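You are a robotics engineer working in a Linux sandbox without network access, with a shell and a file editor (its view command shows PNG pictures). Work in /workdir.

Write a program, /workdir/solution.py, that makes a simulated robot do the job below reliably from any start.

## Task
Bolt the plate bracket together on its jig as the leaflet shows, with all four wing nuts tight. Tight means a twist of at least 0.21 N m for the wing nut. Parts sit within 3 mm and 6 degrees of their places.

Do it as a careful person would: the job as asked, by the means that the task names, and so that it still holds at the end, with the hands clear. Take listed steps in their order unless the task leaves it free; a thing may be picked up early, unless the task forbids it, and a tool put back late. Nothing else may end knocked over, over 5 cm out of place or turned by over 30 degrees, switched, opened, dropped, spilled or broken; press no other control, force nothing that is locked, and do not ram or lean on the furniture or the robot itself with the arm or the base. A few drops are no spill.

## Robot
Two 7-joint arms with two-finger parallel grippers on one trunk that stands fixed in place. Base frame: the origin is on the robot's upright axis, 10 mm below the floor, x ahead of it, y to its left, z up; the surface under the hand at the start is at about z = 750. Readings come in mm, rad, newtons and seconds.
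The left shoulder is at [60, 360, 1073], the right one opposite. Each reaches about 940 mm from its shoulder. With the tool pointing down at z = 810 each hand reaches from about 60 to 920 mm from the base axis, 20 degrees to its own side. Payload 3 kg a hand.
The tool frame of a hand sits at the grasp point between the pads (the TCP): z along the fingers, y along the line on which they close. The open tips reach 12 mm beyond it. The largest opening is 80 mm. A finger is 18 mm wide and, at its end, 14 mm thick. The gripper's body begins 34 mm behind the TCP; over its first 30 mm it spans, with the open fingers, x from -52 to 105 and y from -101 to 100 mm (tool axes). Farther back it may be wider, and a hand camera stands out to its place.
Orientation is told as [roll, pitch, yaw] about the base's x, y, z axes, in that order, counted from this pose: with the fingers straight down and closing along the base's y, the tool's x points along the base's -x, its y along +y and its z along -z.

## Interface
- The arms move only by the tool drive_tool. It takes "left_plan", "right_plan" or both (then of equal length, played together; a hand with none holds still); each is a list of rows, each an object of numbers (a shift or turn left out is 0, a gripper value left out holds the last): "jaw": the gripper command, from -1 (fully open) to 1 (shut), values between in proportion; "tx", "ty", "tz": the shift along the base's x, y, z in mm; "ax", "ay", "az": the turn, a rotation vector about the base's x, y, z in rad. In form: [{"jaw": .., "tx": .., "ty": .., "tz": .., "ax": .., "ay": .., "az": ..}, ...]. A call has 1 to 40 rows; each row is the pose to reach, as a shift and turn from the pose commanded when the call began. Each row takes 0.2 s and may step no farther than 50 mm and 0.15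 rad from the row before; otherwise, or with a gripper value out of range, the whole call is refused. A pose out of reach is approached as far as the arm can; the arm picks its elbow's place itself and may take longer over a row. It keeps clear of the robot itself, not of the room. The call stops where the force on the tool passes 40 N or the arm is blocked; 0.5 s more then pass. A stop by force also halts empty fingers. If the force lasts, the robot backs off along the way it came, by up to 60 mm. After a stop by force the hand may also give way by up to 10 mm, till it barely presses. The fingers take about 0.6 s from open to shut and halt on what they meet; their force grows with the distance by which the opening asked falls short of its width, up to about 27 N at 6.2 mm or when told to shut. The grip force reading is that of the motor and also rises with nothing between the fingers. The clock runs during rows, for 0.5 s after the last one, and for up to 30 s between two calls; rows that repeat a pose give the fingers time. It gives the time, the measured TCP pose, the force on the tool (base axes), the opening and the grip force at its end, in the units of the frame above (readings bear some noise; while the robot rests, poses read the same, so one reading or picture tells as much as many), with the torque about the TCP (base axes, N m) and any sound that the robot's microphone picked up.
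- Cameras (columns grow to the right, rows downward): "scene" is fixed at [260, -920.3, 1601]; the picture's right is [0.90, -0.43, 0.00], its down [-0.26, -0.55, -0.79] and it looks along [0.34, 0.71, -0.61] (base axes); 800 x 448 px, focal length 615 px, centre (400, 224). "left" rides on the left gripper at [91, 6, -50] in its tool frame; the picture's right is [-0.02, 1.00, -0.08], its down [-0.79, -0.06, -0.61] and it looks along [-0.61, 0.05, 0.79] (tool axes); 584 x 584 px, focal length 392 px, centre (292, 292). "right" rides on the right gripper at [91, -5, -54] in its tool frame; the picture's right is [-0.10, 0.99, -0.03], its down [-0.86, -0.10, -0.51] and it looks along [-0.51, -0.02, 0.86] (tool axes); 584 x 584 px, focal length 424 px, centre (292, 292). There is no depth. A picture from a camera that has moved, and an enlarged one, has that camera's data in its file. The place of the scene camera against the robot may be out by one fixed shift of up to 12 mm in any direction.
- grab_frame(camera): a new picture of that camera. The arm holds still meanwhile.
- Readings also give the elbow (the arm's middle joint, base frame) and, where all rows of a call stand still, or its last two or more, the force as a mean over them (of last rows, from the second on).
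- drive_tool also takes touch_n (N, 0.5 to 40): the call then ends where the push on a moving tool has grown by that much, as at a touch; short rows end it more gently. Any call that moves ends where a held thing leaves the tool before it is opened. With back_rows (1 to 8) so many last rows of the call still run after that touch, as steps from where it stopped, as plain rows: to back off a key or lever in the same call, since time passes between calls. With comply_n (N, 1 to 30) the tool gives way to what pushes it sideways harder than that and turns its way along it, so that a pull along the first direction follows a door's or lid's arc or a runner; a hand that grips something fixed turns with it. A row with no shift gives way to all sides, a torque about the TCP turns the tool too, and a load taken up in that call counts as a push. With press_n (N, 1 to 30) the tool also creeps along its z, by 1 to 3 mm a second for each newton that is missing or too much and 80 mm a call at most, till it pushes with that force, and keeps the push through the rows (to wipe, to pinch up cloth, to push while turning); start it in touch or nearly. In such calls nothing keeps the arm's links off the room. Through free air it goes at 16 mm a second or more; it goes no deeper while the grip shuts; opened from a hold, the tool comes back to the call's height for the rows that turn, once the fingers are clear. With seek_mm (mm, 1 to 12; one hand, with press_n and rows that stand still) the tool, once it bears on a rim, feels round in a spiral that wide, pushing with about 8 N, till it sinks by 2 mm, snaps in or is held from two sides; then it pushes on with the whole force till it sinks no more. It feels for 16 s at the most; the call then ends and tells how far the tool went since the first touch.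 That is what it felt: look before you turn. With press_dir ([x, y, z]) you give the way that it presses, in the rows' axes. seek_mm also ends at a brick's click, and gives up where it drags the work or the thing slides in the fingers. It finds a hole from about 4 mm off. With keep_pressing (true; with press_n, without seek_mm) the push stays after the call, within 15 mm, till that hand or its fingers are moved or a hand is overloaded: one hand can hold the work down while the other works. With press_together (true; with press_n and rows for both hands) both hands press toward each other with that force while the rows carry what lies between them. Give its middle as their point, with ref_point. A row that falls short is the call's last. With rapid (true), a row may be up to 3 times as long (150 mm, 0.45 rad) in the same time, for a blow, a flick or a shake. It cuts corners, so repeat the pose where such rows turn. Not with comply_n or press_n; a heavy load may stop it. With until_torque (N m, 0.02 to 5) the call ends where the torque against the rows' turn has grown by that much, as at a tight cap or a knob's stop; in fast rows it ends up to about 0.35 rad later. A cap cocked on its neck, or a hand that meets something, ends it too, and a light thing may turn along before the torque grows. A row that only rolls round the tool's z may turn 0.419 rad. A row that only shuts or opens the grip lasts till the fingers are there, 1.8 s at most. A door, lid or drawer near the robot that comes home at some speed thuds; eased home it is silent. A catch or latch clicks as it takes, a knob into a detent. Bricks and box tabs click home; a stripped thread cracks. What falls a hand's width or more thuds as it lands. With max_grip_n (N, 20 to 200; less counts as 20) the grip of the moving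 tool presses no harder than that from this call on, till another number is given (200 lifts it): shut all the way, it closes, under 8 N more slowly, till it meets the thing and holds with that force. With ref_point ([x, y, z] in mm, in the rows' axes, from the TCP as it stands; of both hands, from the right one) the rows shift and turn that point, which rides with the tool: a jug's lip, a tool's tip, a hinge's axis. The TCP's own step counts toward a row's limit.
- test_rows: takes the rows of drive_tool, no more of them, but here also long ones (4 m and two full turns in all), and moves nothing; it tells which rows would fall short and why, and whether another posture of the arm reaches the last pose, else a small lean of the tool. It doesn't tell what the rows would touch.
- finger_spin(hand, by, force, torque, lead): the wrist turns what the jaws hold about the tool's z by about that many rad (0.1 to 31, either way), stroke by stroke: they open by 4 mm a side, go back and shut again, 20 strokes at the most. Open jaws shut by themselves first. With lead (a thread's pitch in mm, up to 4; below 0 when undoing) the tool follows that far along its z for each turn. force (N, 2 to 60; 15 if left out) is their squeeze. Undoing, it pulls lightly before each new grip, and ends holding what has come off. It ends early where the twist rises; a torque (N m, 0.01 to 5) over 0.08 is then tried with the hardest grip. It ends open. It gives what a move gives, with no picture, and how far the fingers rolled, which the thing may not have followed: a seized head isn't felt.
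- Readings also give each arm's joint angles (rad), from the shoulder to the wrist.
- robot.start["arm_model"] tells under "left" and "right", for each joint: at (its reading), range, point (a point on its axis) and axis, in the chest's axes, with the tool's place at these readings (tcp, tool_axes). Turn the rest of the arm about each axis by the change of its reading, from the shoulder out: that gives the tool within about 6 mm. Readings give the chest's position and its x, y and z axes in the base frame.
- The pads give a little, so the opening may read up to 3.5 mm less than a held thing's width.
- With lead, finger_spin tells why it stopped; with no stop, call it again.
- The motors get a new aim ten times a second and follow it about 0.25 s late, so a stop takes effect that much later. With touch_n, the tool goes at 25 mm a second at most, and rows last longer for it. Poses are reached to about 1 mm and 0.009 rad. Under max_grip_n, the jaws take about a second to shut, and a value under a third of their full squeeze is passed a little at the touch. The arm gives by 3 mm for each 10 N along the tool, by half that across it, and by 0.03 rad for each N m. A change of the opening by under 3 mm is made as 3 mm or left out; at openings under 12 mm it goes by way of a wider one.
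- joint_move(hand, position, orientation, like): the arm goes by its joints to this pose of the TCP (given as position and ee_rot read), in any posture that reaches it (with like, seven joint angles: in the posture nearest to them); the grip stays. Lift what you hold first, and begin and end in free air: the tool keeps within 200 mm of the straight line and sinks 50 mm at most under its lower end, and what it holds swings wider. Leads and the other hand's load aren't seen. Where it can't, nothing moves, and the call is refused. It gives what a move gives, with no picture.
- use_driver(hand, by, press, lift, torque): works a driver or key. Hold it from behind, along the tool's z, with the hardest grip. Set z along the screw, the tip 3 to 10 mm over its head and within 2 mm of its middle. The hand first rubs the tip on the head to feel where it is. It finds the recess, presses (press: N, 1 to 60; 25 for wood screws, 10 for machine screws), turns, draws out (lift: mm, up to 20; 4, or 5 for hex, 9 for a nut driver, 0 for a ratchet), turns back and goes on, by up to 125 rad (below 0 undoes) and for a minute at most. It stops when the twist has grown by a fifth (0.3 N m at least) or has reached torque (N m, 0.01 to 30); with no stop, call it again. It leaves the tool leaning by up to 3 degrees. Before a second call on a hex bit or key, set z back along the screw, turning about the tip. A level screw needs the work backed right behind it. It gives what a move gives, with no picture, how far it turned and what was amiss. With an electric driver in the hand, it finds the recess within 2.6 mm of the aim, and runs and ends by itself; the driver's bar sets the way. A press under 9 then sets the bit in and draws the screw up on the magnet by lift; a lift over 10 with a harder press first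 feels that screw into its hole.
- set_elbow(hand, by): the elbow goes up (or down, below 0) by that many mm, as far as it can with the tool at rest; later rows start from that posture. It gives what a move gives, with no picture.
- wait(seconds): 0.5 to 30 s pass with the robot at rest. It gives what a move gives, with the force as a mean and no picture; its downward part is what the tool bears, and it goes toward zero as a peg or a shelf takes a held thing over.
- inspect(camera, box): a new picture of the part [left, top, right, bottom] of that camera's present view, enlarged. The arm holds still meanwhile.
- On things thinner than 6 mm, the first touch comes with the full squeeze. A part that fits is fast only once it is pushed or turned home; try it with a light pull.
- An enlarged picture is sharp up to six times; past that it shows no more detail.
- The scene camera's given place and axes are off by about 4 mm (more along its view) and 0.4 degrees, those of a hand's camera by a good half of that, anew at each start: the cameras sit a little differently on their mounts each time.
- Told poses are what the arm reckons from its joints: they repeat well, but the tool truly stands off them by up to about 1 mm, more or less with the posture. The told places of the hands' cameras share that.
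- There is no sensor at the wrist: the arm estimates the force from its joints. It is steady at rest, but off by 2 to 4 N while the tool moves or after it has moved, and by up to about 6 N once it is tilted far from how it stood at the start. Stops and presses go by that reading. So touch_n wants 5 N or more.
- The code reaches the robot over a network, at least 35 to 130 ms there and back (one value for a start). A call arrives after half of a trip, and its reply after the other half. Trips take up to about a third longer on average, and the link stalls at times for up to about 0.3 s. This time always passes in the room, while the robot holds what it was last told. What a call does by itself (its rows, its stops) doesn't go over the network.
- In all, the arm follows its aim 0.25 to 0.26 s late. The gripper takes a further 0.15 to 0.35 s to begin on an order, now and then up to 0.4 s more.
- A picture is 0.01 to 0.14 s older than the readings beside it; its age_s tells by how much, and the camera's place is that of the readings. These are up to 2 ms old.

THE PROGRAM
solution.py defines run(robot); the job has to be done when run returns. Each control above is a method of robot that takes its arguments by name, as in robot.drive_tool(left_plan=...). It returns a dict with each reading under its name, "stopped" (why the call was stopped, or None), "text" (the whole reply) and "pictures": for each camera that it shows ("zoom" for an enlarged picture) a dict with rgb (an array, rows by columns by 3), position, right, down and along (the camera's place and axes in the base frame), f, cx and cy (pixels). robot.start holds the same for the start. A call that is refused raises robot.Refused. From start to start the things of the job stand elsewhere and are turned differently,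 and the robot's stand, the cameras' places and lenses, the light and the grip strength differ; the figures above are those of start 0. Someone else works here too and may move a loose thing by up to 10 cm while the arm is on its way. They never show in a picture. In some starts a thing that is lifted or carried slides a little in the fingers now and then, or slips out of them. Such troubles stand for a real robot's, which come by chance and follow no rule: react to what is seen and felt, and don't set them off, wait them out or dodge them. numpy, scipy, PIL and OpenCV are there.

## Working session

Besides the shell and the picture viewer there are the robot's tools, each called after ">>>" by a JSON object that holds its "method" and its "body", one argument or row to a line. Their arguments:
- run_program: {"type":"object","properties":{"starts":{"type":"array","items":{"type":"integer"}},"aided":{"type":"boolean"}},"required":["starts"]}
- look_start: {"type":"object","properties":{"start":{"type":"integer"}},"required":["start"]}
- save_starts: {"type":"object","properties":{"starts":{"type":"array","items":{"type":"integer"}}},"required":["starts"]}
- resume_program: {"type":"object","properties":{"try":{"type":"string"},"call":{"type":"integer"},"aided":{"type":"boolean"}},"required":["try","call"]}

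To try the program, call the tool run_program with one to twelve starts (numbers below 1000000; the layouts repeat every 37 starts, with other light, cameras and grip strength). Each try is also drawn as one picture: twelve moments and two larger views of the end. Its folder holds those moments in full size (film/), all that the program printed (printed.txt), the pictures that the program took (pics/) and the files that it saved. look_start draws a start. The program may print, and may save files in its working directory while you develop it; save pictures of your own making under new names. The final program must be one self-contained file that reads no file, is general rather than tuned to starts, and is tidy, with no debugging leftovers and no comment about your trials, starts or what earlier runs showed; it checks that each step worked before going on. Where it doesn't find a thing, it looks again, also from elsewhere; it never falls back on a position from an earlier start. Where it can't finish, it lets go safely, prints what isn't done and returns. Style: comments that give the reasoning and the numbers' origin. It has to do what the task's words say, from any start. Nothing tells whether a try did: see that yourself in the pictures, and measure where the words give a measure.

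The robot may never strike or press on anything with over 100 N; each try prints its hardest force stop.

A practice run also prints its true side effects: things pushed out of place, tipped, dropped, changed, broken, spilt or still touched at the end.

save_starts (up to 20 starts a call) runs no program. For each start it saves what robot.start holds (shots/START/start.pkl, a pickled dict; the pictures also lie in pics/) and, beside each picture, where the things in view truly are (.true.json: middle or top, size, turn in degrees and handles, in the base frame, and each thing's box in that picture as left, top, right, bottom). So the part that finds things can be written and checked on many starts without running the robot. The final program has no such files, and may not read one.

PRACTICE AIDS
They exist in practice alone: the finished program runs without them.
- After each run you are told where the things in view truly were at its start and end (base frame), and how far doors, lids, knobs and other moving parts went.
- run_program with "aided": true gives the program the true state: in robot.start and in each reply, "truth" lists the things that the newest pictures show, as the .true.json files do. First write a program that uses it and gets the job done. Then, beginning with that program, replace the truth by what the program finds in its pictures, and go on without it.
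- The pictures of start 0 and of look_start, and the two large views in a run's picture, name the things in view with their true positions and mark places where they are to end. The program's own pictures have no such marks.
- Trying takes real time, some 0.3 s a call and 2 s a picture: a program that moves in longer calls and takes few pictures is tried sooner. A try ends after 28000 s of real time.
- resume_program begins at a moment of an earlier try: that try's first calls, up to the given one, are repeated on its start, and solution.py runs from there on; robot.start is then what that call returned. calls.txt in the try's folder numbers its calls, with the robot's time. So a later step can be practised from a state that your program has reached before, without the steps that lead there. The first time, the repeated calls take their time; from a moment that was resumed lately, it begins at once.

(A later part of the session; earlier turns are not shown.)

```bash
cd /workdir && cat src/f_bench.py src/g_plan.py
```

```text
# ---------------------------------------------------------------------------
# What lies where on the bench.
# ---------------------------------------------------------------------------

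class Relief:
    """The height of the topmost thing over each square mm of the table."""

    SIZE = (1400, 2000)
    CORNER = np.array([0, -900])

    def __init__(self, table, things):
        self.heights = np.full(self.SIZE, table, np.float32)
        self.widened = {0: self.heights}
        for shape, pose in things:
            for solid, (normals, offsets) in zip(shape.solids, shape.planes):
                outline = apply(pose, np.vstack(solid))[:, :2] - self.CORNER
                low = np.floor(outline.min(0)).astype(int)
                mask = np.zeros(np.ceil(outline.max(0)).astype(int) - low + 1, np.uint8)
                cv2.fillConvexPoly(mask, cv2.convexHull(np.round(outline - low)[:, ::-1].astype(np.int32)), 1)
                cells = np.argwhere(mask) + low
                normals = normals @ pose[:3, :3].T
                upper = normals[:, 2] > 0.2
                normals, offsets = normals[upper], offsets[upper] + normals[upper] @ pose[:3, 3]
                tops = ((offsets - (cells + self.CORNER) @ normals[:, :2].T) / normals[:, 2]).min(1)
                cells = tuple(np.clip(cells, 0, np.array(self.SIZE) - 1).T)
                self.heights[cells] = np.maximum(self.heights[cells], tops)

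    def under(self, points, margin=0):
        """The greatest height within the margin (mm) of each point."""
        if margin not in self.widened:
            disc = cv2.getStructuringElement(cv2.MORPH_ELLIPSE, (2 * margin + 1,) * 2)
            self.widened[margin] = cv2.dilate(self.heights, disc)
        cells = (np.asarray(points)[..., :2] - self.CORNER + 0.5).astype(int)
        return self.widened[margin].take(cells @ (self.SIZE[1], 1), mode="clip")

    def clearance(self, points, margin):
        return np.min(points[:, 2] - self.under(points, margin))

    def drop(self, points, eye):
        """One view leaves a thing's distance open: the shift along the line of sight that brings it
        to bear on what lies under its middle."""
        shifts = np.outer(np.arange(-70, 70, 0.5), unit(points.mean(0) - eye))
        moved = np.vstack([np.r_[points[:, :2].mean(0), points[:, 2].min()], points]) + shifts[:, None]
        sunk = moved[..., 2] < self.under(moved)
        free = np.flatnonzero(~sunk[:sunk[:, 0].argmax()].any(1))
        return shifts[free[-1]] if len(free) else np.zeros(3)

    def landed(self, shape, pose, eye):
        points = apply(pose, shape.points[::5])
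        points[:, :2] -= 1.5 * unit((points - points.mean(0))[:, :2])  # it may graze what stands beside it
        return shift(self.drop(points, eye)) @ pose


class Bench:
    def __init__(self, board, leaflet_pose):
        self.board, self.level, self.leaflet = board, board[2, 3], leaflet_pose
        self.fixtures = [(JIG, board), (LEAFLET, leaflet_pose)] + [
            (shape, board @ pose) for shape, poses in ((PEG, PEGS), (WOOD_RING, WOOD_RINGS), (REST, RESTS))
            for pose in poses]
        self.loose, self.fitted = [], []
        self.last_loss, self.searched = apply(board, (-60, -400, 0)), False  # a search starts among the pegs
        self.bare = self.relief([])

    def parts(self, without=None):
        return [part for part in self.loose + self.fitted if part is not without]

    def things(self, parts):
        return self.fixtures + [(part.shape, part.pose) for part in parts]

    def relief(self, parts):
        return Relief(self.level + TABLE, [(BOARD, self.board)] + self.things(parts))

    def ground(self, without=None):
        """The relief of all that a part may lie on."""
        return self.relief([part for part in self.parts(without) if part.kind in SHEETS])

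    def missing(self, kinds):
        return [kind for kind in kinds if sum(part.kind is kind for part in self.parts()) < kind.count]

    def on_table(self, points):
        x, y, _ = apply(inverse(self.board), points).T
        return (x > TABLE_EDGE) & (np.abs(y) < TABLE_END)

    def on_jig(self, part):
        x, y, _ = apply(inverse(self.board) @ part.pose, part.shape.points).T
        return np.any((np.abs(x) < 40) & (np.abs(y) < 115))

    def holds(self, part):
        """Whether a part is on the table, and not one of those drawn on the leaflet."""
        x, y, _ = apply(inverse(self.leaflet), part.middle)
        return self.on_table(part.middle) and (x < 0 or abs(y) > LEAFLET.corners[:, 1].max())

    def settle(self, part, pose):
        """Note a part's measured pose: either end up if both are alike, and on what
        bears it. Gives False if that pose lies sunk in the ground, and so can't be."""
        if part.kind not in (BOLT, NUT) and pose[2, 2] < 0:
            pose = pose @ about(part.shape.middle, turn(np.pi, 0, 0))
        gap = self.ground(part).clearance(apply(pose, part.shape.corners), 0)
        part.pose = shift(0, 0, -gap) @ pose if abs(gap) < 2 else pose
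        return np.mean(apply(pose, part.shape.corners)[:, 2] < self.bare.under(apply(pose, part.shape.corners)) - 2) < 0.1

    def is_new(self, part):
        return all(np.linalg.norm(other.middle - part.middle) > 8 + part.shape.radius / 8
                   for other in self.parts() if other.kind is part.kind)

    def add(self, part):
        """Note a newly seen part, unless a known one fills its place."""
        if self.is_new(part):
            self.settle(part, part.pose)
            self.loose.append(part)

    def strike(self, part):
        """Forget a part that isn't where it was."""
        (self.fitted if part in self.fitted else self.loose).remove(part)
        self.last_loss, self.searched = part.middle, False

    def unexplained(self, view):
        """The view without the edges of the known things."""
        known, label = np.zeros((2, *view.rgb.shape[:2]), np.uint8)
        for shape, pose in [(BOARD, self.board)] + self.things(self.parts()) + view.screens:
            bears = shape in (BOARD, JIG, PLATE.shape, LINER.shape)  # something may lie on these
            view.fill(known, shape.solids[bears:], pose)
            if bears:
                view.trace(known, shape, pose, 0 if shape is BOARD else 2, 1)
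        view.fill(label, [[LABEL]], self.board)
        if label.any():  # its print is black
            known |= label & (view.rgb.max(2) < 0.4 * np.percentile(view.rgb.max(2)[label > 0], 80))
        return view.masked(cv2.dilate(known, np.ones((11, 11), np.uint8)))

    def clue(self, view, examined):
        """The most marked new place where the view has edges of no known thing that run
        in more than one direction (shadows of long things run in one), or None."""
        edges = self.unexplained(view).strong_edges
        edges[edges] = self.on_table(view.on_level(np.argwhere(edges)[:, ::-1], self.level + TABLE))
        scale = 1 / view.pixel_size(view.on_level(np.array(edges.shape) / 2, self.level))
        angle = view.edge_pixels[1]
        total, cosine, sine = (cv2.GaussianBlur((edges * weight).astype(np.float32), (0, 0), 7 * scale) * scale
                               for weight in (1, np.cos(2 * angle), np.sin(2 * angle)))
        crossing = total - np.hypot(cosine, sine)  # mm of edge for each square mm; a part has 0.06 or more
        crossing[crossing < 0.7 * cv2.dilate(crossing, np.ones((int(24 * scale),) * 2, np.uint8))] = 0
        for place in examined:
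            cv2.circle(crossing, view.project(place).clip(-9999, 9999).astype(int).tolist(), int(17 * scale), 0, -1)
        place = view.on_level(cv2.minMaxLoc(crossing)[3], self.level + 8)
        return place + self.ground().drop(place[None] - 8 * UP, view.eye - 8 * UP) if crossing.max() > 0.025 else None

    def identify(self, view, place, kinds):
        """The small part that best explains the edges at a place, if any does."""
        ground, relief, pixel = self.ground(), self.relief(self.parts()), view.project(place)
        level = np.median(ground.under(place + grid(15, 5)))

        def match(kind, attitudes, span):
            shape, doubt = kind.shape, (3, 3, 1, span, span, 0.2)
            spots = view.on_level(pixel, level + np.array([apply(pose, shape.middle)[2:] for pose in attitudes]))
            guesses = [shift(x, y, level) @ pose for (x, y, _), pose in zip(spots, attitudes)]
            pose, support = search([view], shape, guesses, grid(max(15, shape.radius), 1), doubt)
            if support > 0.25:
                pose, support = tumble([view], shape, ground.landed(shape, pose, view.eye), doubt, (span,))
            part = Part(kind, ground.landed(shape, pose, view.eye), support, view.eye)
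            propped = kind.rests_level(pose, 20) or np.ptp(relief.under(part.middle + ring(shape.radius, 0))) > 1
            return [part] if support > SEEN and propped and self.holds(part) and view.allows(shape, pose) else []

        found = [part for kind in kinds for attitudes in (kind.standing, kind.lying) if attitudes
                 for part in match(kind, attitudes, 0.12)]
        if not any(part.certain for part in found) and np.ptp(relief.under(place + grid(24, 3))) > 1:
            found += [part for kind in self.missing(kinds) or kinds for part in match(kind, kind.leaning, 0.25)]
        return max(found, default=None,  # a washer's edges are a part of a spacer's: weigh by their length
                   key=lambda part: (part.support - 0.4) * len(part.shape.edges(part.pose, view.eye)[0]))

    def identify_sheet(self, view, place):
        """The best fit of a missing plate or liner within 200 mm of a place, if there is any."""
        view, doubt, found = self.unexplained(view), (5, 5, 2, 0.03, 0.03, 0.1), []
        for level in (REST_TOP, 0, 30, 50):  # on its rests, on the board, or fallen across other things
            guesses = [shift(*place[:2], self.level + level) @ turn(0, 0, yaw * DEG) for yaw in range(0, 180, 3)]
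            pose, support = search([view], LINER.shape, guesses, grid(200, 4), doubt, 2.5)
            if support < SURE:
                pose, support = tumble([view], LINER.shape, pose, (5, 5, 8, 0.2, 0.2, 0.1), (0.4, 0.1))
            slots = fit([view], SLOTS, pose @ shift(0, 0, 1), (1, 1, 1, 0.01, 0.01, 0.01))
            kind, pose = (PLATE, slots[0]) if slots[1] > HINTED else (LINER, pose)
            part = Part(kind, *fit([view], kind.shape, pose, doubt, 3), view.eye)
            if part.support > SEEN and self.missing([kind]) and self.holds(part) and self.is_new(part):
                found.append(part)
                if part.certain:
                    break
        return max(found, key=lambda part: part.support, default=None)


# ---------------------------------------------------------------------------
# Choosing how to take a part and where to put it. Costs are 0 for what is
# easy and grow by about 1 with each thing that is close to failing.
# ---------------------------------------------------------------------------

FIT, STAND, SHIFT = "fit", "stand up", "shift"
PLAY = 4.0  # between each open finger and the part
DODGES = ([(0, 0, 0)], [(0, 0, 10), (0, 0, 18)], list(itertools.product((-7, -4, 4, 7), (0,), (0, 18))),
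          list(itertools.product((-3, 0, 3), (-14, 14), (0, 18))))  # tried in turn; see grips
Pinch = collections.namedtuple("Pinch", "ends bite leans uses")
Grip = collections.namedtuple("Grip", "cost arm tool width opening uses")
Move = collections.namedtuple("Move", "cost part grip use")


def pinches(part):
    """The ways to take a part: the two points that the pads meet, how far past them the
    fingertips should reach, the leans (degrees) about that line, and what it is good for."""
    kind, pose = part.kind, part.pose
    wide = (0, 6, -6, 13, -13, 22, -22, 32, -32)

    def across(z, width, direction):
        return apply(pose, (0, 0, z)) + np.outer((-0.5, 0.5), width * direction)

    if kind in SHEETS:
        return [Pinch(across(kind.height / 2, 56, pose[:3, 0]) + along * pose[:3, 1],
                      7 if kind is PLATE else 4, wide[:5], uses)
                for along, uses in ((0, (FIT, SHIFT)), (25, (SHIFT,)), (-25, (SHIFT,)))]
    if kind is NUT:
        tips, hub = across(11.8, 32.2, pose[:3, 0]), Pinch(across(4, 13, pose[:3, 1]), 3, wide, (SHIFT,))
        if part.upright:
            return [Pinch(tips, 7, (0,), (FIT, SHIFT)), Pinch(tips, 7, wide[1:], (SHIFT,)), hub]
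        return [Pinch(tips, 14, (0,), (STAND,)), Pinch(tips, 7, wide, (SHIFT,)), hub] + [
            Pinch(across(8.2, 16.5, pose[:3, 2]) + along * pose[:3, 0], 6, wide, (SHIFT,)) for along in (-7, 7)]
    if part.upright:
        z, width, bite = {BOLT: (32, 6, 7), SPACER: (10, 18, 6), WASHER: (0.8, 18, 3)}[kind]
        return [Pinch(across(z, width, yaw[:3, 0]), bite, wide, (FIT, SHIFT)) for yaw in YAWS[:12]]
    side = unit(np.cross(pose[:3, 2], UP))
    if kind is BOLT:
        return [Pinch(across(28, 6, side), 6, (-24, -28, -32), (STAND,))] + [
            Pinch(across(z, width, direction), 5, wide, (SHIFT,)) for z, width, direction
            in ((18, 6, side), (30, 6, side), (2, 11.5, side), (BOLT_LENGTH / 2, BOLT_LENGTH, pose[:3, 2]))]
    return [Pinch(across(8, 18, side), 7, wide, (STAND, SHIFT)), Pinch(across(8, 16, pose[:3, 2]), 5, wide, (SHIFT,))]


def crowding(relief, tool, fingers):
    """The cost of how near the hand comes to other things."""
    gap = relief.clearance(apply(tool, BODY_SKIN), 6)
    if gap < 2:
        return np.inf
    return np.interp(gap, (2, 10), (1, 0)) + 0.4 * sum(relief.clearance(fingers, margin) < -1 for margin in (3, 6))


def within_reach(arm, tool):
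    """The cost of a pose and the pose, leaned outward by the few degrees that the pads
    forgive if the arm can't take it otherwise."""
    for lean in range(8):
        axis = np.cross(unit((tool[:3, 3] - arm.shoulder) * (1, 1, 0)), UP)
        pose = about(tool[:3, 3], turn(axis * lean * DEG)) @ tool if lean else tool
        strain = arm.strain(pose)
        if np.isfinite(strain) or not 760 < np.linalg.norm((tool[:3, 3] - arm.shoulder)[:2]) < 960:
            break
    return strain + 0.5 * lean, pose


def grips(part, arms, relief, dodges):
    """The grips in which the arms can take a part, the best first. To get at a part that lies
    against or across something, a dodge moves the pads sideways (mm), turns them (degrees),
    or cants the hand along with the part's slope (by up to so many degrees)."""
    found = []
    for pinch, flip, play, dodge in itertools.product(pinches(part), (1, -1), (PLAY, PLAY / 2), dodges):
        offset, skew, cant = np.multiply(dodge, (1, DEG, DEG))
        line = flip * (pinch.ends[1] - pinch.ends[0])
        slope = np.arcsin(unit(line)[2])
        cant = np.clip(slope, -cant, cant)
        if abs(slope - cant) > 32 * DEG:  # steeper than friction holds
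            continue
        width = np.linalg.norm(line) * np.cos(slope - cant)
        opening = max(14, round(width + 2 * play))  # smaller openings can't be set directly
        sweep = np.vstack([finger_skin(round(width)), finger_skin(opening)])
        square = shift(pinch.ends.mean(0)) @ turn(0, 0, heading(line) + skew - np.pi / 2) @ turn(cant, 0, 0)
        uses = [use for use in pinch.uses if use == SHIFT or not any(dodge)]
        for lean in pinch.leans if uses else ():
            # On a leaning pad the low corner reaches deepest; what is stood up sticks out foot first.
            aside = 0 if part.upright else 4 if lean < -15 else -4 if lean > 15 or pinch.uses == (STAND,) else 0
            tool = square @ turn(0, lean * DEG, 0) @ DOWN @ shift(offset - aside, 0, pinch.bite - FINGERTIP)
            # The fingertips may just touch what the part lies on.
            tool[2, 3] += max(0, -0.8 - relief.clearance(apply(tool, sweep), round(play / 2)))
            ends = apply(inverse(tool), pinch.ends)
            bite = min(FINGERTIP - ends[:, 2].max(), PAD - np.abs(ends[:, 0]).max())
            if bite < 0.7:
                continue
            cost = (crowding(relief, tool, apply(tool, sweep)) + np.interp(bite, (0.7, 3), (1.5, 0))
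                    + np.interp(abs(slope - cant) / DEG, (20, 32), (0, 4))
                    + (PLAY - play) / 2 + (abs(lean) / 20 if part.upright or STAND not in pinch.uses else 0)
                    + sum(np.linalg.norm(tool - failed) < 3 and tool[:3, 0] @ failed[:3, 0] > 0.9
                          for failed in part.failed_grips))
            for arm in arms:
                strain, pose = within_reach(arm, tool)
                if np.isfinite(cost + strain):
                    found.append(Grip(cost + strain, arm, pose, width, opening, uses))
    return sorted(found, key=lambda grip: grip.cost)


class Planner:
    """Plans for one part, whose seat is a pose in the board's frame."""

    def __init__(self, bench, arms, part, seat, others=None):
        self.bench, self.arms, self.part, self.seat = bench, arms, part, seat
        self.relief = bench.relief(bench.parts(without=part) if others is None else others)

    def spots(self):
        """Free places to set the part down, with costs, for an arm that can then fit it."""
        board, kind = self.bench.board, self.part.kind
        goal = apply(board, self.seat[:3, 3])
        fitter = min(self.arms, key=lambda arm: np.linalg.norm(goal - arm.shoulder))
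        if kind is WASHER:  # on a rest its rim stands free for the fingers
            points, radii = [apply(board @ rest, (x, 0, REST_TOP)) for rest in RESTS for x in (-10, 10)], (12, 30)
        else:
            points, radii = apply(board, grid(380, 20)), (22, 44)
        free = self.relief.heights < points[0][2] + 0.5
        if kind is not WASHER:
            free &= self.relief.heights > self.bench.level - 0.5
        room = cv2.distanceTransform(free.astype(np.uint8), cv2.DIST_L2, 3)
        spots = []
        for point in points:
            radius = room[tuple((point[:2] - Relief.CORNER).astype(int))]
            cost = np.interp(radius, radii, (2, 0), left=np.inf) + within_reach(fitter, fitter.posed(point))[0]
            if np.isfinite(cost):
                spots.append((cost + np.linalg.norm(point - (goal + self.part.middle) / 2) / 500, point))
        return sorted(spots, key=lambda spot: spot[0])

    def fittings(self, arm, hold):
        """Poses of the tool that bring the part onto its seat; a nut with the wrist wound back for a long turn."""
        kind, seat = self.part.kind, self.bench.board @ self.seat
        if kind is NUT:
            return [(0, seat @ turn(0, 0, arm.wound_back - arm.attitude(seat @ inverse(hold))[1]) @ inverse(hold))]
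        return [(0, seat @ yaw @ inverse(hold)) for yaw in YAWS[::24 // kind.fold]]

    def set_downs(self, arm, tool, hold, use):
        """Poses of the tool that set the part down: level as it was taken, or tipped about
        the fingers' line toward upright. The hand's body stops that tipping near 55 degrees;
        the part falls the rest of the way by itself, if it is well short of the angle at
        which it would topple back: 47 degrees for a nut or spacer, 18 for a bolt."""
        kind = self.part.kind
        if kind in SHEETS:
            poses = [self.bench.board @ cradle @ yaw for cradle in CRADLES for yaw in YAWS[::12]]
            return [(0, shift(0.5 * UP) @ pose @ inverse(hold)) for pose in poses
                    if self.relief.clearance(apply(pose, grid(100, 5) * (0.25, 1, 1)), 6) > -1]
        tips = [(1, np.eye(4))]
        if self.part.upright:
            tips.append((0, aligning((tool @ hold)[:3, 2], UP)))
        if use == STAND:
            axis = (tool @ hold)[:3, 2] * (np.sign(hold[0, 2]) if kind is SPACER else 1)
            whole = np.arctan2(abs(np.cross(axis, UP) @ tool[:3, 1]), axis[2])
            whole = min(whole, 92 * DEG) if kind is NUT else whole  # from upside down it takes several goes
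            most = (9 if kind is BOLT else 38) * DEG
            tips = [(3 * share ** 3, turn(tool[:3, 1] * (whole - share * most))) for share in np.linspace(0.4, 1, 7)]
        options = []
        for extra, tip in tips:
            for yaw in YAWS[::2]:
                pose = kind.resting(yaw @ tip @ tool @ hold)
                # Lying with its foot away from the robot, a part is easiest to stand up.
                askew = 0 if use == STAND or self.part.upright else 1 + pose[0, 2]
                options.append((extra + askew, pose @ inverse(hold)))
        spots = [(cost, point) for cost, point in self.spots if np.linalg.norm((point - arm.shoulder)[:2]) < 810][:60]
        return ((cost + extra, shift(point + 0.5 * UP) @ pose) for (cost, point), (extra, pose)
                in sorted(itertools.product(spots, options), key=lambda pair: pair[0][0] + pair[1][0]))

    def release(self, grip, hold, use, bound=np.inf):
        """The cost and the tool's pose of the best place to let go, if it costs less than the bound."""
        if use == STAND and self.part.kind is not SPACER and hold[0, 2] < -0.2:
            return np.inf, None  # that would tip the camera into the board
        if use == FIT and self.seat[1, 3] not in grip.arm.stations and len(grip.arm.stations) < len(STATIONS):
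            return np.inf, None
        sweep = np.vstack([finger_skin(round(grip.width)), finger_skin(round(grip.width + 2 * PLAY))])
        best = np.inf, None
        for cost, tool in self.fittings(grip.arm, hold) if use == FIT else self.set_downs(grip.arm, grip.tool, hold, use):
            if cost > min(bound, best[0]) - 0.1:
                break
            strain, tool = within_reach(grip.arm, tool) if use == FIT else (grip.arm.strain(tool), tool)
            if cost + strain >= min(bound, best[0]):
                continue
            fall = max(0, 0.5 - self.relief.clearance(apply(tool, sweep), 1))
            if fall > 5:
                continue
            tool = shift(0, 0, fall) @ tool
            swing = abs(grip.arm.attitude(tool)[1] - grip.arm.attitude(grip.tool)[1])
            cost += strain + fall / 5 + swing / 20 + crowding(self.relief, tool, apply(tool, sweep))
            if cost < min(bound, best[0]):
                best = cost, tool
        return best

    def move(self, arms, uses):
        """The best next move with the part: the one that gets on with the job, unless
        setting it down at a better place first makes that much easier."""
        part, best = self.part, Move(np.inf, self.part, None, None)
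        for dodges in DODGES:
            options = grips(part, arms, self.relief, dodges)
            for use, grip in itertools.product(uses, options):
                detour = 0 if use != SHIFT else 20 if part.staged else 3
                if use in grip.uses and detour + grip.cost < best.cost - 0.3:
                    hold = inverse(grip.tool) @ part.pose
                    cost = detour + grip.cost + self.release(grip, hold, use, best.cost - detour - grip.cost)[0]
                    if cost < best.cost:
                        best = Move(cost, part, grip, use)
            if best.cost < 7:
                break
        return best
```

```bash
cd /workdir && cat src/h_look.py
```

```text
# ---------------------------------------------------------------------------
# Moving about and looking. One arm works while the other waits aside.
# ---------------------------------------------------------------------------

CRUISE = 79.0  # over the board: 6 mm above a nut on its bolt's tip, and so low that nothing can fall far


class Lookout:
    def __init__(self, robot):
        self.arms = [Arm(robot, "left"), Arm(robot, "right")]
        self.out = set(self.arms)  # the arms that aren't parked
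        self.rounds = 0
        # Until the jig is found, only the table's height is known (the task gives it to 10 mm).
        self.bench = Bench(shift(700, 0, 765), shift(1000, 0, 765))

    def nearest_arm(self, point):
        return min(self.arms, key=lambda arm: np.linalg.norm(point - arm.shoulder) - 150 * (arm in self.out))

    def aloft(self, arm, pose):
        """The pose, raised till the hand and its load clear all parts and the leaflet."""
        points = apply(pose, arm.outline())
        lift = max(0, self.bench.level + CRUISE - points[:, 2].min(), 5 - self.bench.bare.clearance(points, 10))
        return shift(0, 0, lift) @ pose

    def travel(self, arm, goal, opening=None):
        """Go to above a pose, turning the way that keeps the wrist within its range."""
        for other in self.out - {arm}:
            self.park(other)
        self.cruise(arm, goal, opening)
        if arm.twisted:
            self.park(arm)
            self.cruise(arm, goal, opening)

    def cruise(self, arm, goal, opening=None):
        self.out.add(arm)
        start, end = (np.r_[self.aloft(arm, pose)[:3, 3], np.append(*arm.attitude(pose))] for pose in (arm.aim, goal))
        way = end - start
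        swing = np.linalg.norm(way[3:] + (0, 0, 0, arm.bearing(end[:3]) - arm.bearing(start[:3])))
        path = [self.aloft(arm, arm.posed(step[:3], step[3:6], step[6]))
                for step in np.linspace(start, end, int(2 + max(np.linalg.norm(way[:3]) / 40, swing / 0.125)))]
        stopped = arm.drive(path, opening, rest=2)
        if stopped:
            raise Setback(f"the {arm.side} arm was stopped on its way: {stopped}")
        if np.abs(arm.error(path[-1]) / AIM_STEP).max() > 6:
            arm.aim = arm.pose
            raise Setback(f"the {arm.side} arm fell short of a pose")

    def park(self, arm):
        x, y, _ = arm.shoulder
        self.cruise(arm, arm.posed(np.array([x + 380, 1.6 * y, self.bench.level + 260])))
        if abs(arm.joints[2]) > 0.8:  # here it has room to swing back
            arm.untwist()
        self.out.discard(arm)

    def viewpoints(self, arm, point, depth, leans=(0, 15, 30), angles=(15, 30, 42)):
        """Poses of the tool, with costs, whose camera sees a point that lies the depth
        beyond the TCP. The tool leans outward; the angles are those of the line of sight."""
        eye, found = arm.mount[:3, 3], []
        for lean, roll, angle in itertools.product(leans, YAWS[::2], angles):
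            pose = (shift(point) @ turn(0, 0, arm.bearing(point)) @ turn(0, -lean * DEG, 0) @ roll @ DOWN
                    @ shift((depth - eye[2]) * np.tan(angle * DEG) - eye[0], 0, -depth))
            cost = arm.strain(pose) + abs(lean) / 50
            if np.isfinite(cost) and self.aloft(arm, pose)[2, 3] < pose[2, 3] + 1:
                found.append((cost, pose))
        return found

    def go_to_see(self, arm, points, depth, earlier=(), part=None, **limits):
        """Go where the camera has the points in free sight, from another side than the earlier eyes."""
        middle = np.mean(points, 0)
        things = [(shape, inverse(pose)) for shape, pose in self.bench.things(self.bench.parts(without=part))
                  if np.linalg.norm(apply(pose, shape.middle) - middle) < shape.radius + 50]
        things.append((BOARD, inverse(self.bench.board)))

        def drawback(option):
            cost, pose = option
            eye = apply(pose, arm.mount[:3, 3])
            sight = unit(eye - middle)
            hidden = np.any([shape.hides(apply(back, points), apply(back, eye)) for shape, back in things], 0)
            apart = min([np.arccos(min(1, sight @ unit(other - middle))) for other in earlier], default=np.pi)
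            return (cost + arm.effort(pose) / 4 + 6 * hidden.mean() + np.interp(sight[2], (0.5, 0.8), (2, 0))
                    + np.interp(apart / DEG, (0, 25, 40), (6, 1, 0)))

        options = self.viewpoints(arm, middle, depth, **limits) or self.viewpoints(arm, middle, 2 * depth, **limits)
        if not options:
            raise Setback(f"the {arm.side} camera can't be brought to see a place")
        self.travel(arm, min(options, key=drawback)[1], None if arm.load else 70)

    def close_up(self, arm, points, margin, part=None):
        """An enlarged picture that knows which of the fitted bolts and nuts block it."""
        view = arm.look(points, margin)
        view.screens += [(other.shape, other.pose) for other in self.bench.fitted
                         if other.kind in (BOLT, NUT) and other is not part]
        return view

    def measure(self, arm, shape, guess, doubt, part=None):
        """A thing's pose from two close views, or None if it isn't within 8 mm of the guess."""
        eyes, good = [], []
        while len(good) < 2:
            if len(eyes) == len(good) + 2 + bool(good):
                return None
            middle = apply(guess, shape.middle)
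            # One view leaves the distance open: the next is searched along that line of sight.
            earlier = good[0].eye if good else part and part.eye
            shifts = [] if good else [grid(8, 0.8)]
            if earlier is not None:
                shifts.append(np.outer(np.arange(-25, 25, 0.5), unit(earlier - middle)))
            self.go_to_see(arm, (apply(guess, shape.corners[::4]) + middle) / 2 + 2 * UP, 95 + shape.radius, eyes, part)
            views = good + [self.close_up(arm, apply(guess, shape.corners), 16, part)]
            eyes.append(views[-1].eye)
            guesses = [about(middle, turn(0, 0, share * doubt[5] + end)) @ guess for share in (0, -0.5, 0.5, -1, 1)
                       for end in (0, np.pi)[:1 + shape.ragged(guess)]]  # a bolt's ends are easily mistaken
            leeway = np.multiply(doubt, (1, 1, 1 if good else 0.3, 1, 1, 1))
            pose, support = search(views, shape, guesses, np.vstack(shifts), leeway)
            if part and 0.25 < support < SURE:
                spans = (0.15,) if part.kind.rests_level(guess) and support > SEEN else (0.5, 0.15)
                pose, support = tumble(views, shape, pose, leeway, spans)
            if support > SEEN and views[-1].support(shape, pose) > SEEN:
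                guess, good = pose, views
        return fit(good, shape, guess, doubt, 1)[0]

    def locate(self, arm, part):
        """Measure where a loose part lies. If it is gone, it is struck off the list."""
        lean = 0.03 if tilt(part.pose) < 3 * DEG else 0.2
        doubt = (3, 3, 3, lean, lean, 0.03 if part.kind in SHEETS else 0.2)
        pose, part.eye = self.measure(arm, part.shape, part.pose, doubt, part), None
        if pose is None or not self.bench.settle(part, pose):
            self.bench.strike(part)
            raise Setback(f"no {part.kind.name} is where one was seen")

    def calibrate(self, arm, shape, guess):
        """Correct the camera's mount by six views of a landmark; gives the middle of its top."""
        point = apply(guess, shape.middle)
        options = [pose for cost, pose in self.viewpoints(arm, point, 120, (-25, -10, 5, 20, 35)) if cost < 1.4]

        def difference(one, other):  # leans count most: only they show the error along the tool
            return (np.linalg.norm(one[:3, 0] - other[:3, 0]) + 2.5 * np.linalg.norm(one[:3, 2] - other[:3, 2])
                    + np.linalg.norm(apply(inverse(one), point) - apply(inverse(other), point)) / 200)

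        chosen = sorted(options, key=arm.effort)[:1]
        while 0 < len(chosen) < 6:
            chosen.append(max(options, key=lambda pose: min(difference(pose, other) for other in chosen)))
        views, sightings = [], []
        for pose in sorted(chosen, key=lambda pose: arm.attitude(pose)[1]):
            self.travel(arm, pose, 70)
            view = arm.look(point, 34)
            pose, support = search([view], shape, [guess], grid(20, 0.8), (5, 5, 2, 0.001, 0.001, 0.03))
            if support > SEEN:
                views.append(view)
                sightings.append(pose)
        if len(views) < 4:
            raise Setback(f"the {arm.side} camera didn't find its landmark")
        correction, point, misses = calibrate(views, shape, sightings)
        if np.median(np.abs(misses)) > 0.3:
            raise Setback(f"the {arm.side} camera's views of its landmark disagree")
        arm.correction = arm.correction @ correction
        return point

    def find_jig(self, arm):
        """The board's rough pose, looked for all over the table and from several places."""
        doubt = (8, 8, 4, 0.002, 0.002, 0.1)
        for x, y in ((540, 150), (540, -50), (540, 350), (440, 150), (680, 150)):
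            self.travel(arm, shift(x, y, self.bench.level + 320) @ DOWN, 80)
            view = arm.look((x + 200, y, self.bench.level), 1000)
            guesses = [shift(x + 180, y, z) @ turn(0, 0, yaw * DEG) for yaw in range(-16, 17, 2) for z in (742, 756)]
            pose, support = search([view], JIG, guesses, grid(260, 4), doubt, 3, 6)
            if support > 0.6:
                return pose
        raise Setback("the jig wasn't found")

    def find_bench(self):
        """Find the board and the leaflet, calibrate both cameras and measure the sockets."""
        left, right = self.arms
        board = self.find_jig(left)
        self.bench = Bench(board, board @ shift(110, 0, TABLE))  # the leaflet at its nearest: at the board's edge
        socket = shift(0, min(STATIONS, key=lambda y: np.linalg.norm(apply(board, (0, y, 0)) - left.shoulder)), 0)
        board[:3, 3] += self.calibrate(left, SOCKET, board @ socket) - apply(board @ socket, SOCKET_TOP * UP)
        for y in (0, 100, -60):
            self.travel(left, board @ shift(-140, y, 330) @ turn(0, -8 * DEG, 0) @ DOWN, 80)
            view = left.look(apply(board, (150, 0, 0)), 1000)
            board, _ = fit([view], JIG, board, (2, 2, 0.05, 1e-5, 1e-5, 0.1), 3)
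            guesses = [board @ shift(200, 0, TABLE) @ turn(0, 0, yaw * DEG) for yaw in np.arange(-30, 30, 1.5)]
            pose, support = search([view], LEAFLET, guesses, grid(150, 3), (8, 8, 1, 0.002, 0.002, 0.1), 3)
            self.bench = Bench(board, pose if support > SEEN else board @ shift(110, 0, TABLE))
            if support > SEEN:
                break
        self.measure_sockets(left)
        self.survey(SHEETS, apply(board, (0, 250, 0)))
        self.calibrate(right, WOOD_RING, board @ WOOD_RINGS[-1])
        self.measure_sockets(right)

    def measure_sockets(self, arm):
        """Each arm misjudges its pose by up to 1 mm, so each measures the sockets that it can reach."""
        for y in STATIONS:
            guess = self.bench.board @ shift(0, y, 0)
            distances = {other: np.linalg.norm((guess[:3, 3] - other.shoulder)[:2]) for other in self.arms}
            if arm.side == "left" or distances[arm] <= max(790, min(distances.values())):
                arm.stations[y] = self.measure(arm, SOCKET, guess, (3, 3, 1, 1e-5, 1e-5, 0.003))
                if arm.stations[y] is None:
                    raise Setback("a socket wasn't found")

    def survey(self, kinds, near):
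        """Look over the board and the table round it, tile by tile outward from a point,
        till no part of these kinds is missing. Each survey looks from another side."""
        self.rounds += 1
        bench, small = self.bench, kinds is SMALL_PARTS
        half = 75 if small else 150
        middles = ([(x, y, 0) for x in (-190, -45, 100) for y in np.arange(-504, 505, 144)] if small
                   else [(-70, y, 0) for y in (250, 0, -250)])
        middles.sort(key=lambda middle: np.linalg.norm(apply(bench.board, middle) - near) + 500 * (abs(middle[1]) > 400))
        examined = []
        for middle in middles:
            if not bench.missing(kinds):
                return
            tile = apply(bench.board, middle + grid(half, half))
            arm = self.nearest_arm(tile[4])
            aside = tile[4] + (turn(0, 0, 2.4 * (self.rounds - 1)) @ (150, 0, 250, 0))[:3]
            try:
                self.go_to_see(arm, tile + 30 * UP, 240 if small else 340, [aside], angles=(24,))
            except Setback:
                continue
            view = arm.look(tile, 15 if small else 50)
            for part in self.examine(arm, view, examined) if small else self.sheets_in(view, tile[4]):
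                with contextlib.suppress(Setback):
                    self.locate(arm, part)

    def sheets_in(self, view, place):
        """Note the plates and the liner in a view. Gives the doubtful ones."""
        doubtful = []
        while self.bench.missing(SHEETS) and (part := self.bench.identify_sheet(view, place)):
            self.bench.loose.append(part)
            doubtful += [] if part.certain else [part]
        return doubtful

    def examine(self, arm, view, examined):
        """Note the washers on the pegs, and enlarge each other place that may hold a part. Gives the doubtful ones."""
        bench, doubtful = self.bench, []
        for peg in PEGS if bench.missing([WASHER]) else ():
            guess = bench.board @ peg @ shift(0, 0, PEG_TOP)
            if view.shows(apply(guess, WASHER.shape.corners)).all():
                part = Part(WASHER, *search([view], WASHER.shape, [guess], grid(4, 1), (3, 3, 0.5, 0.01, 0.01, 0.01)), view.eye)
                if part.support > SEEN:
                    bench.add(part)
        kinds = [kind for kind in SMALL_PARTS if sum(part.kind is kind for part in bench.fitted) < kind.count]
        while (doubtful or bench.missing(kinds)) and (place := bench.clue(view, examined)) is not None:
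            examined.append(place)
            close_up = self.close_up(arm, place, 40)
            if part := bench.identify(close_up, place, kinds):
                bench.add(part)
                if not part.certain and part in bench.loose:
                    doubtful.append(part)
        return doubtful
```

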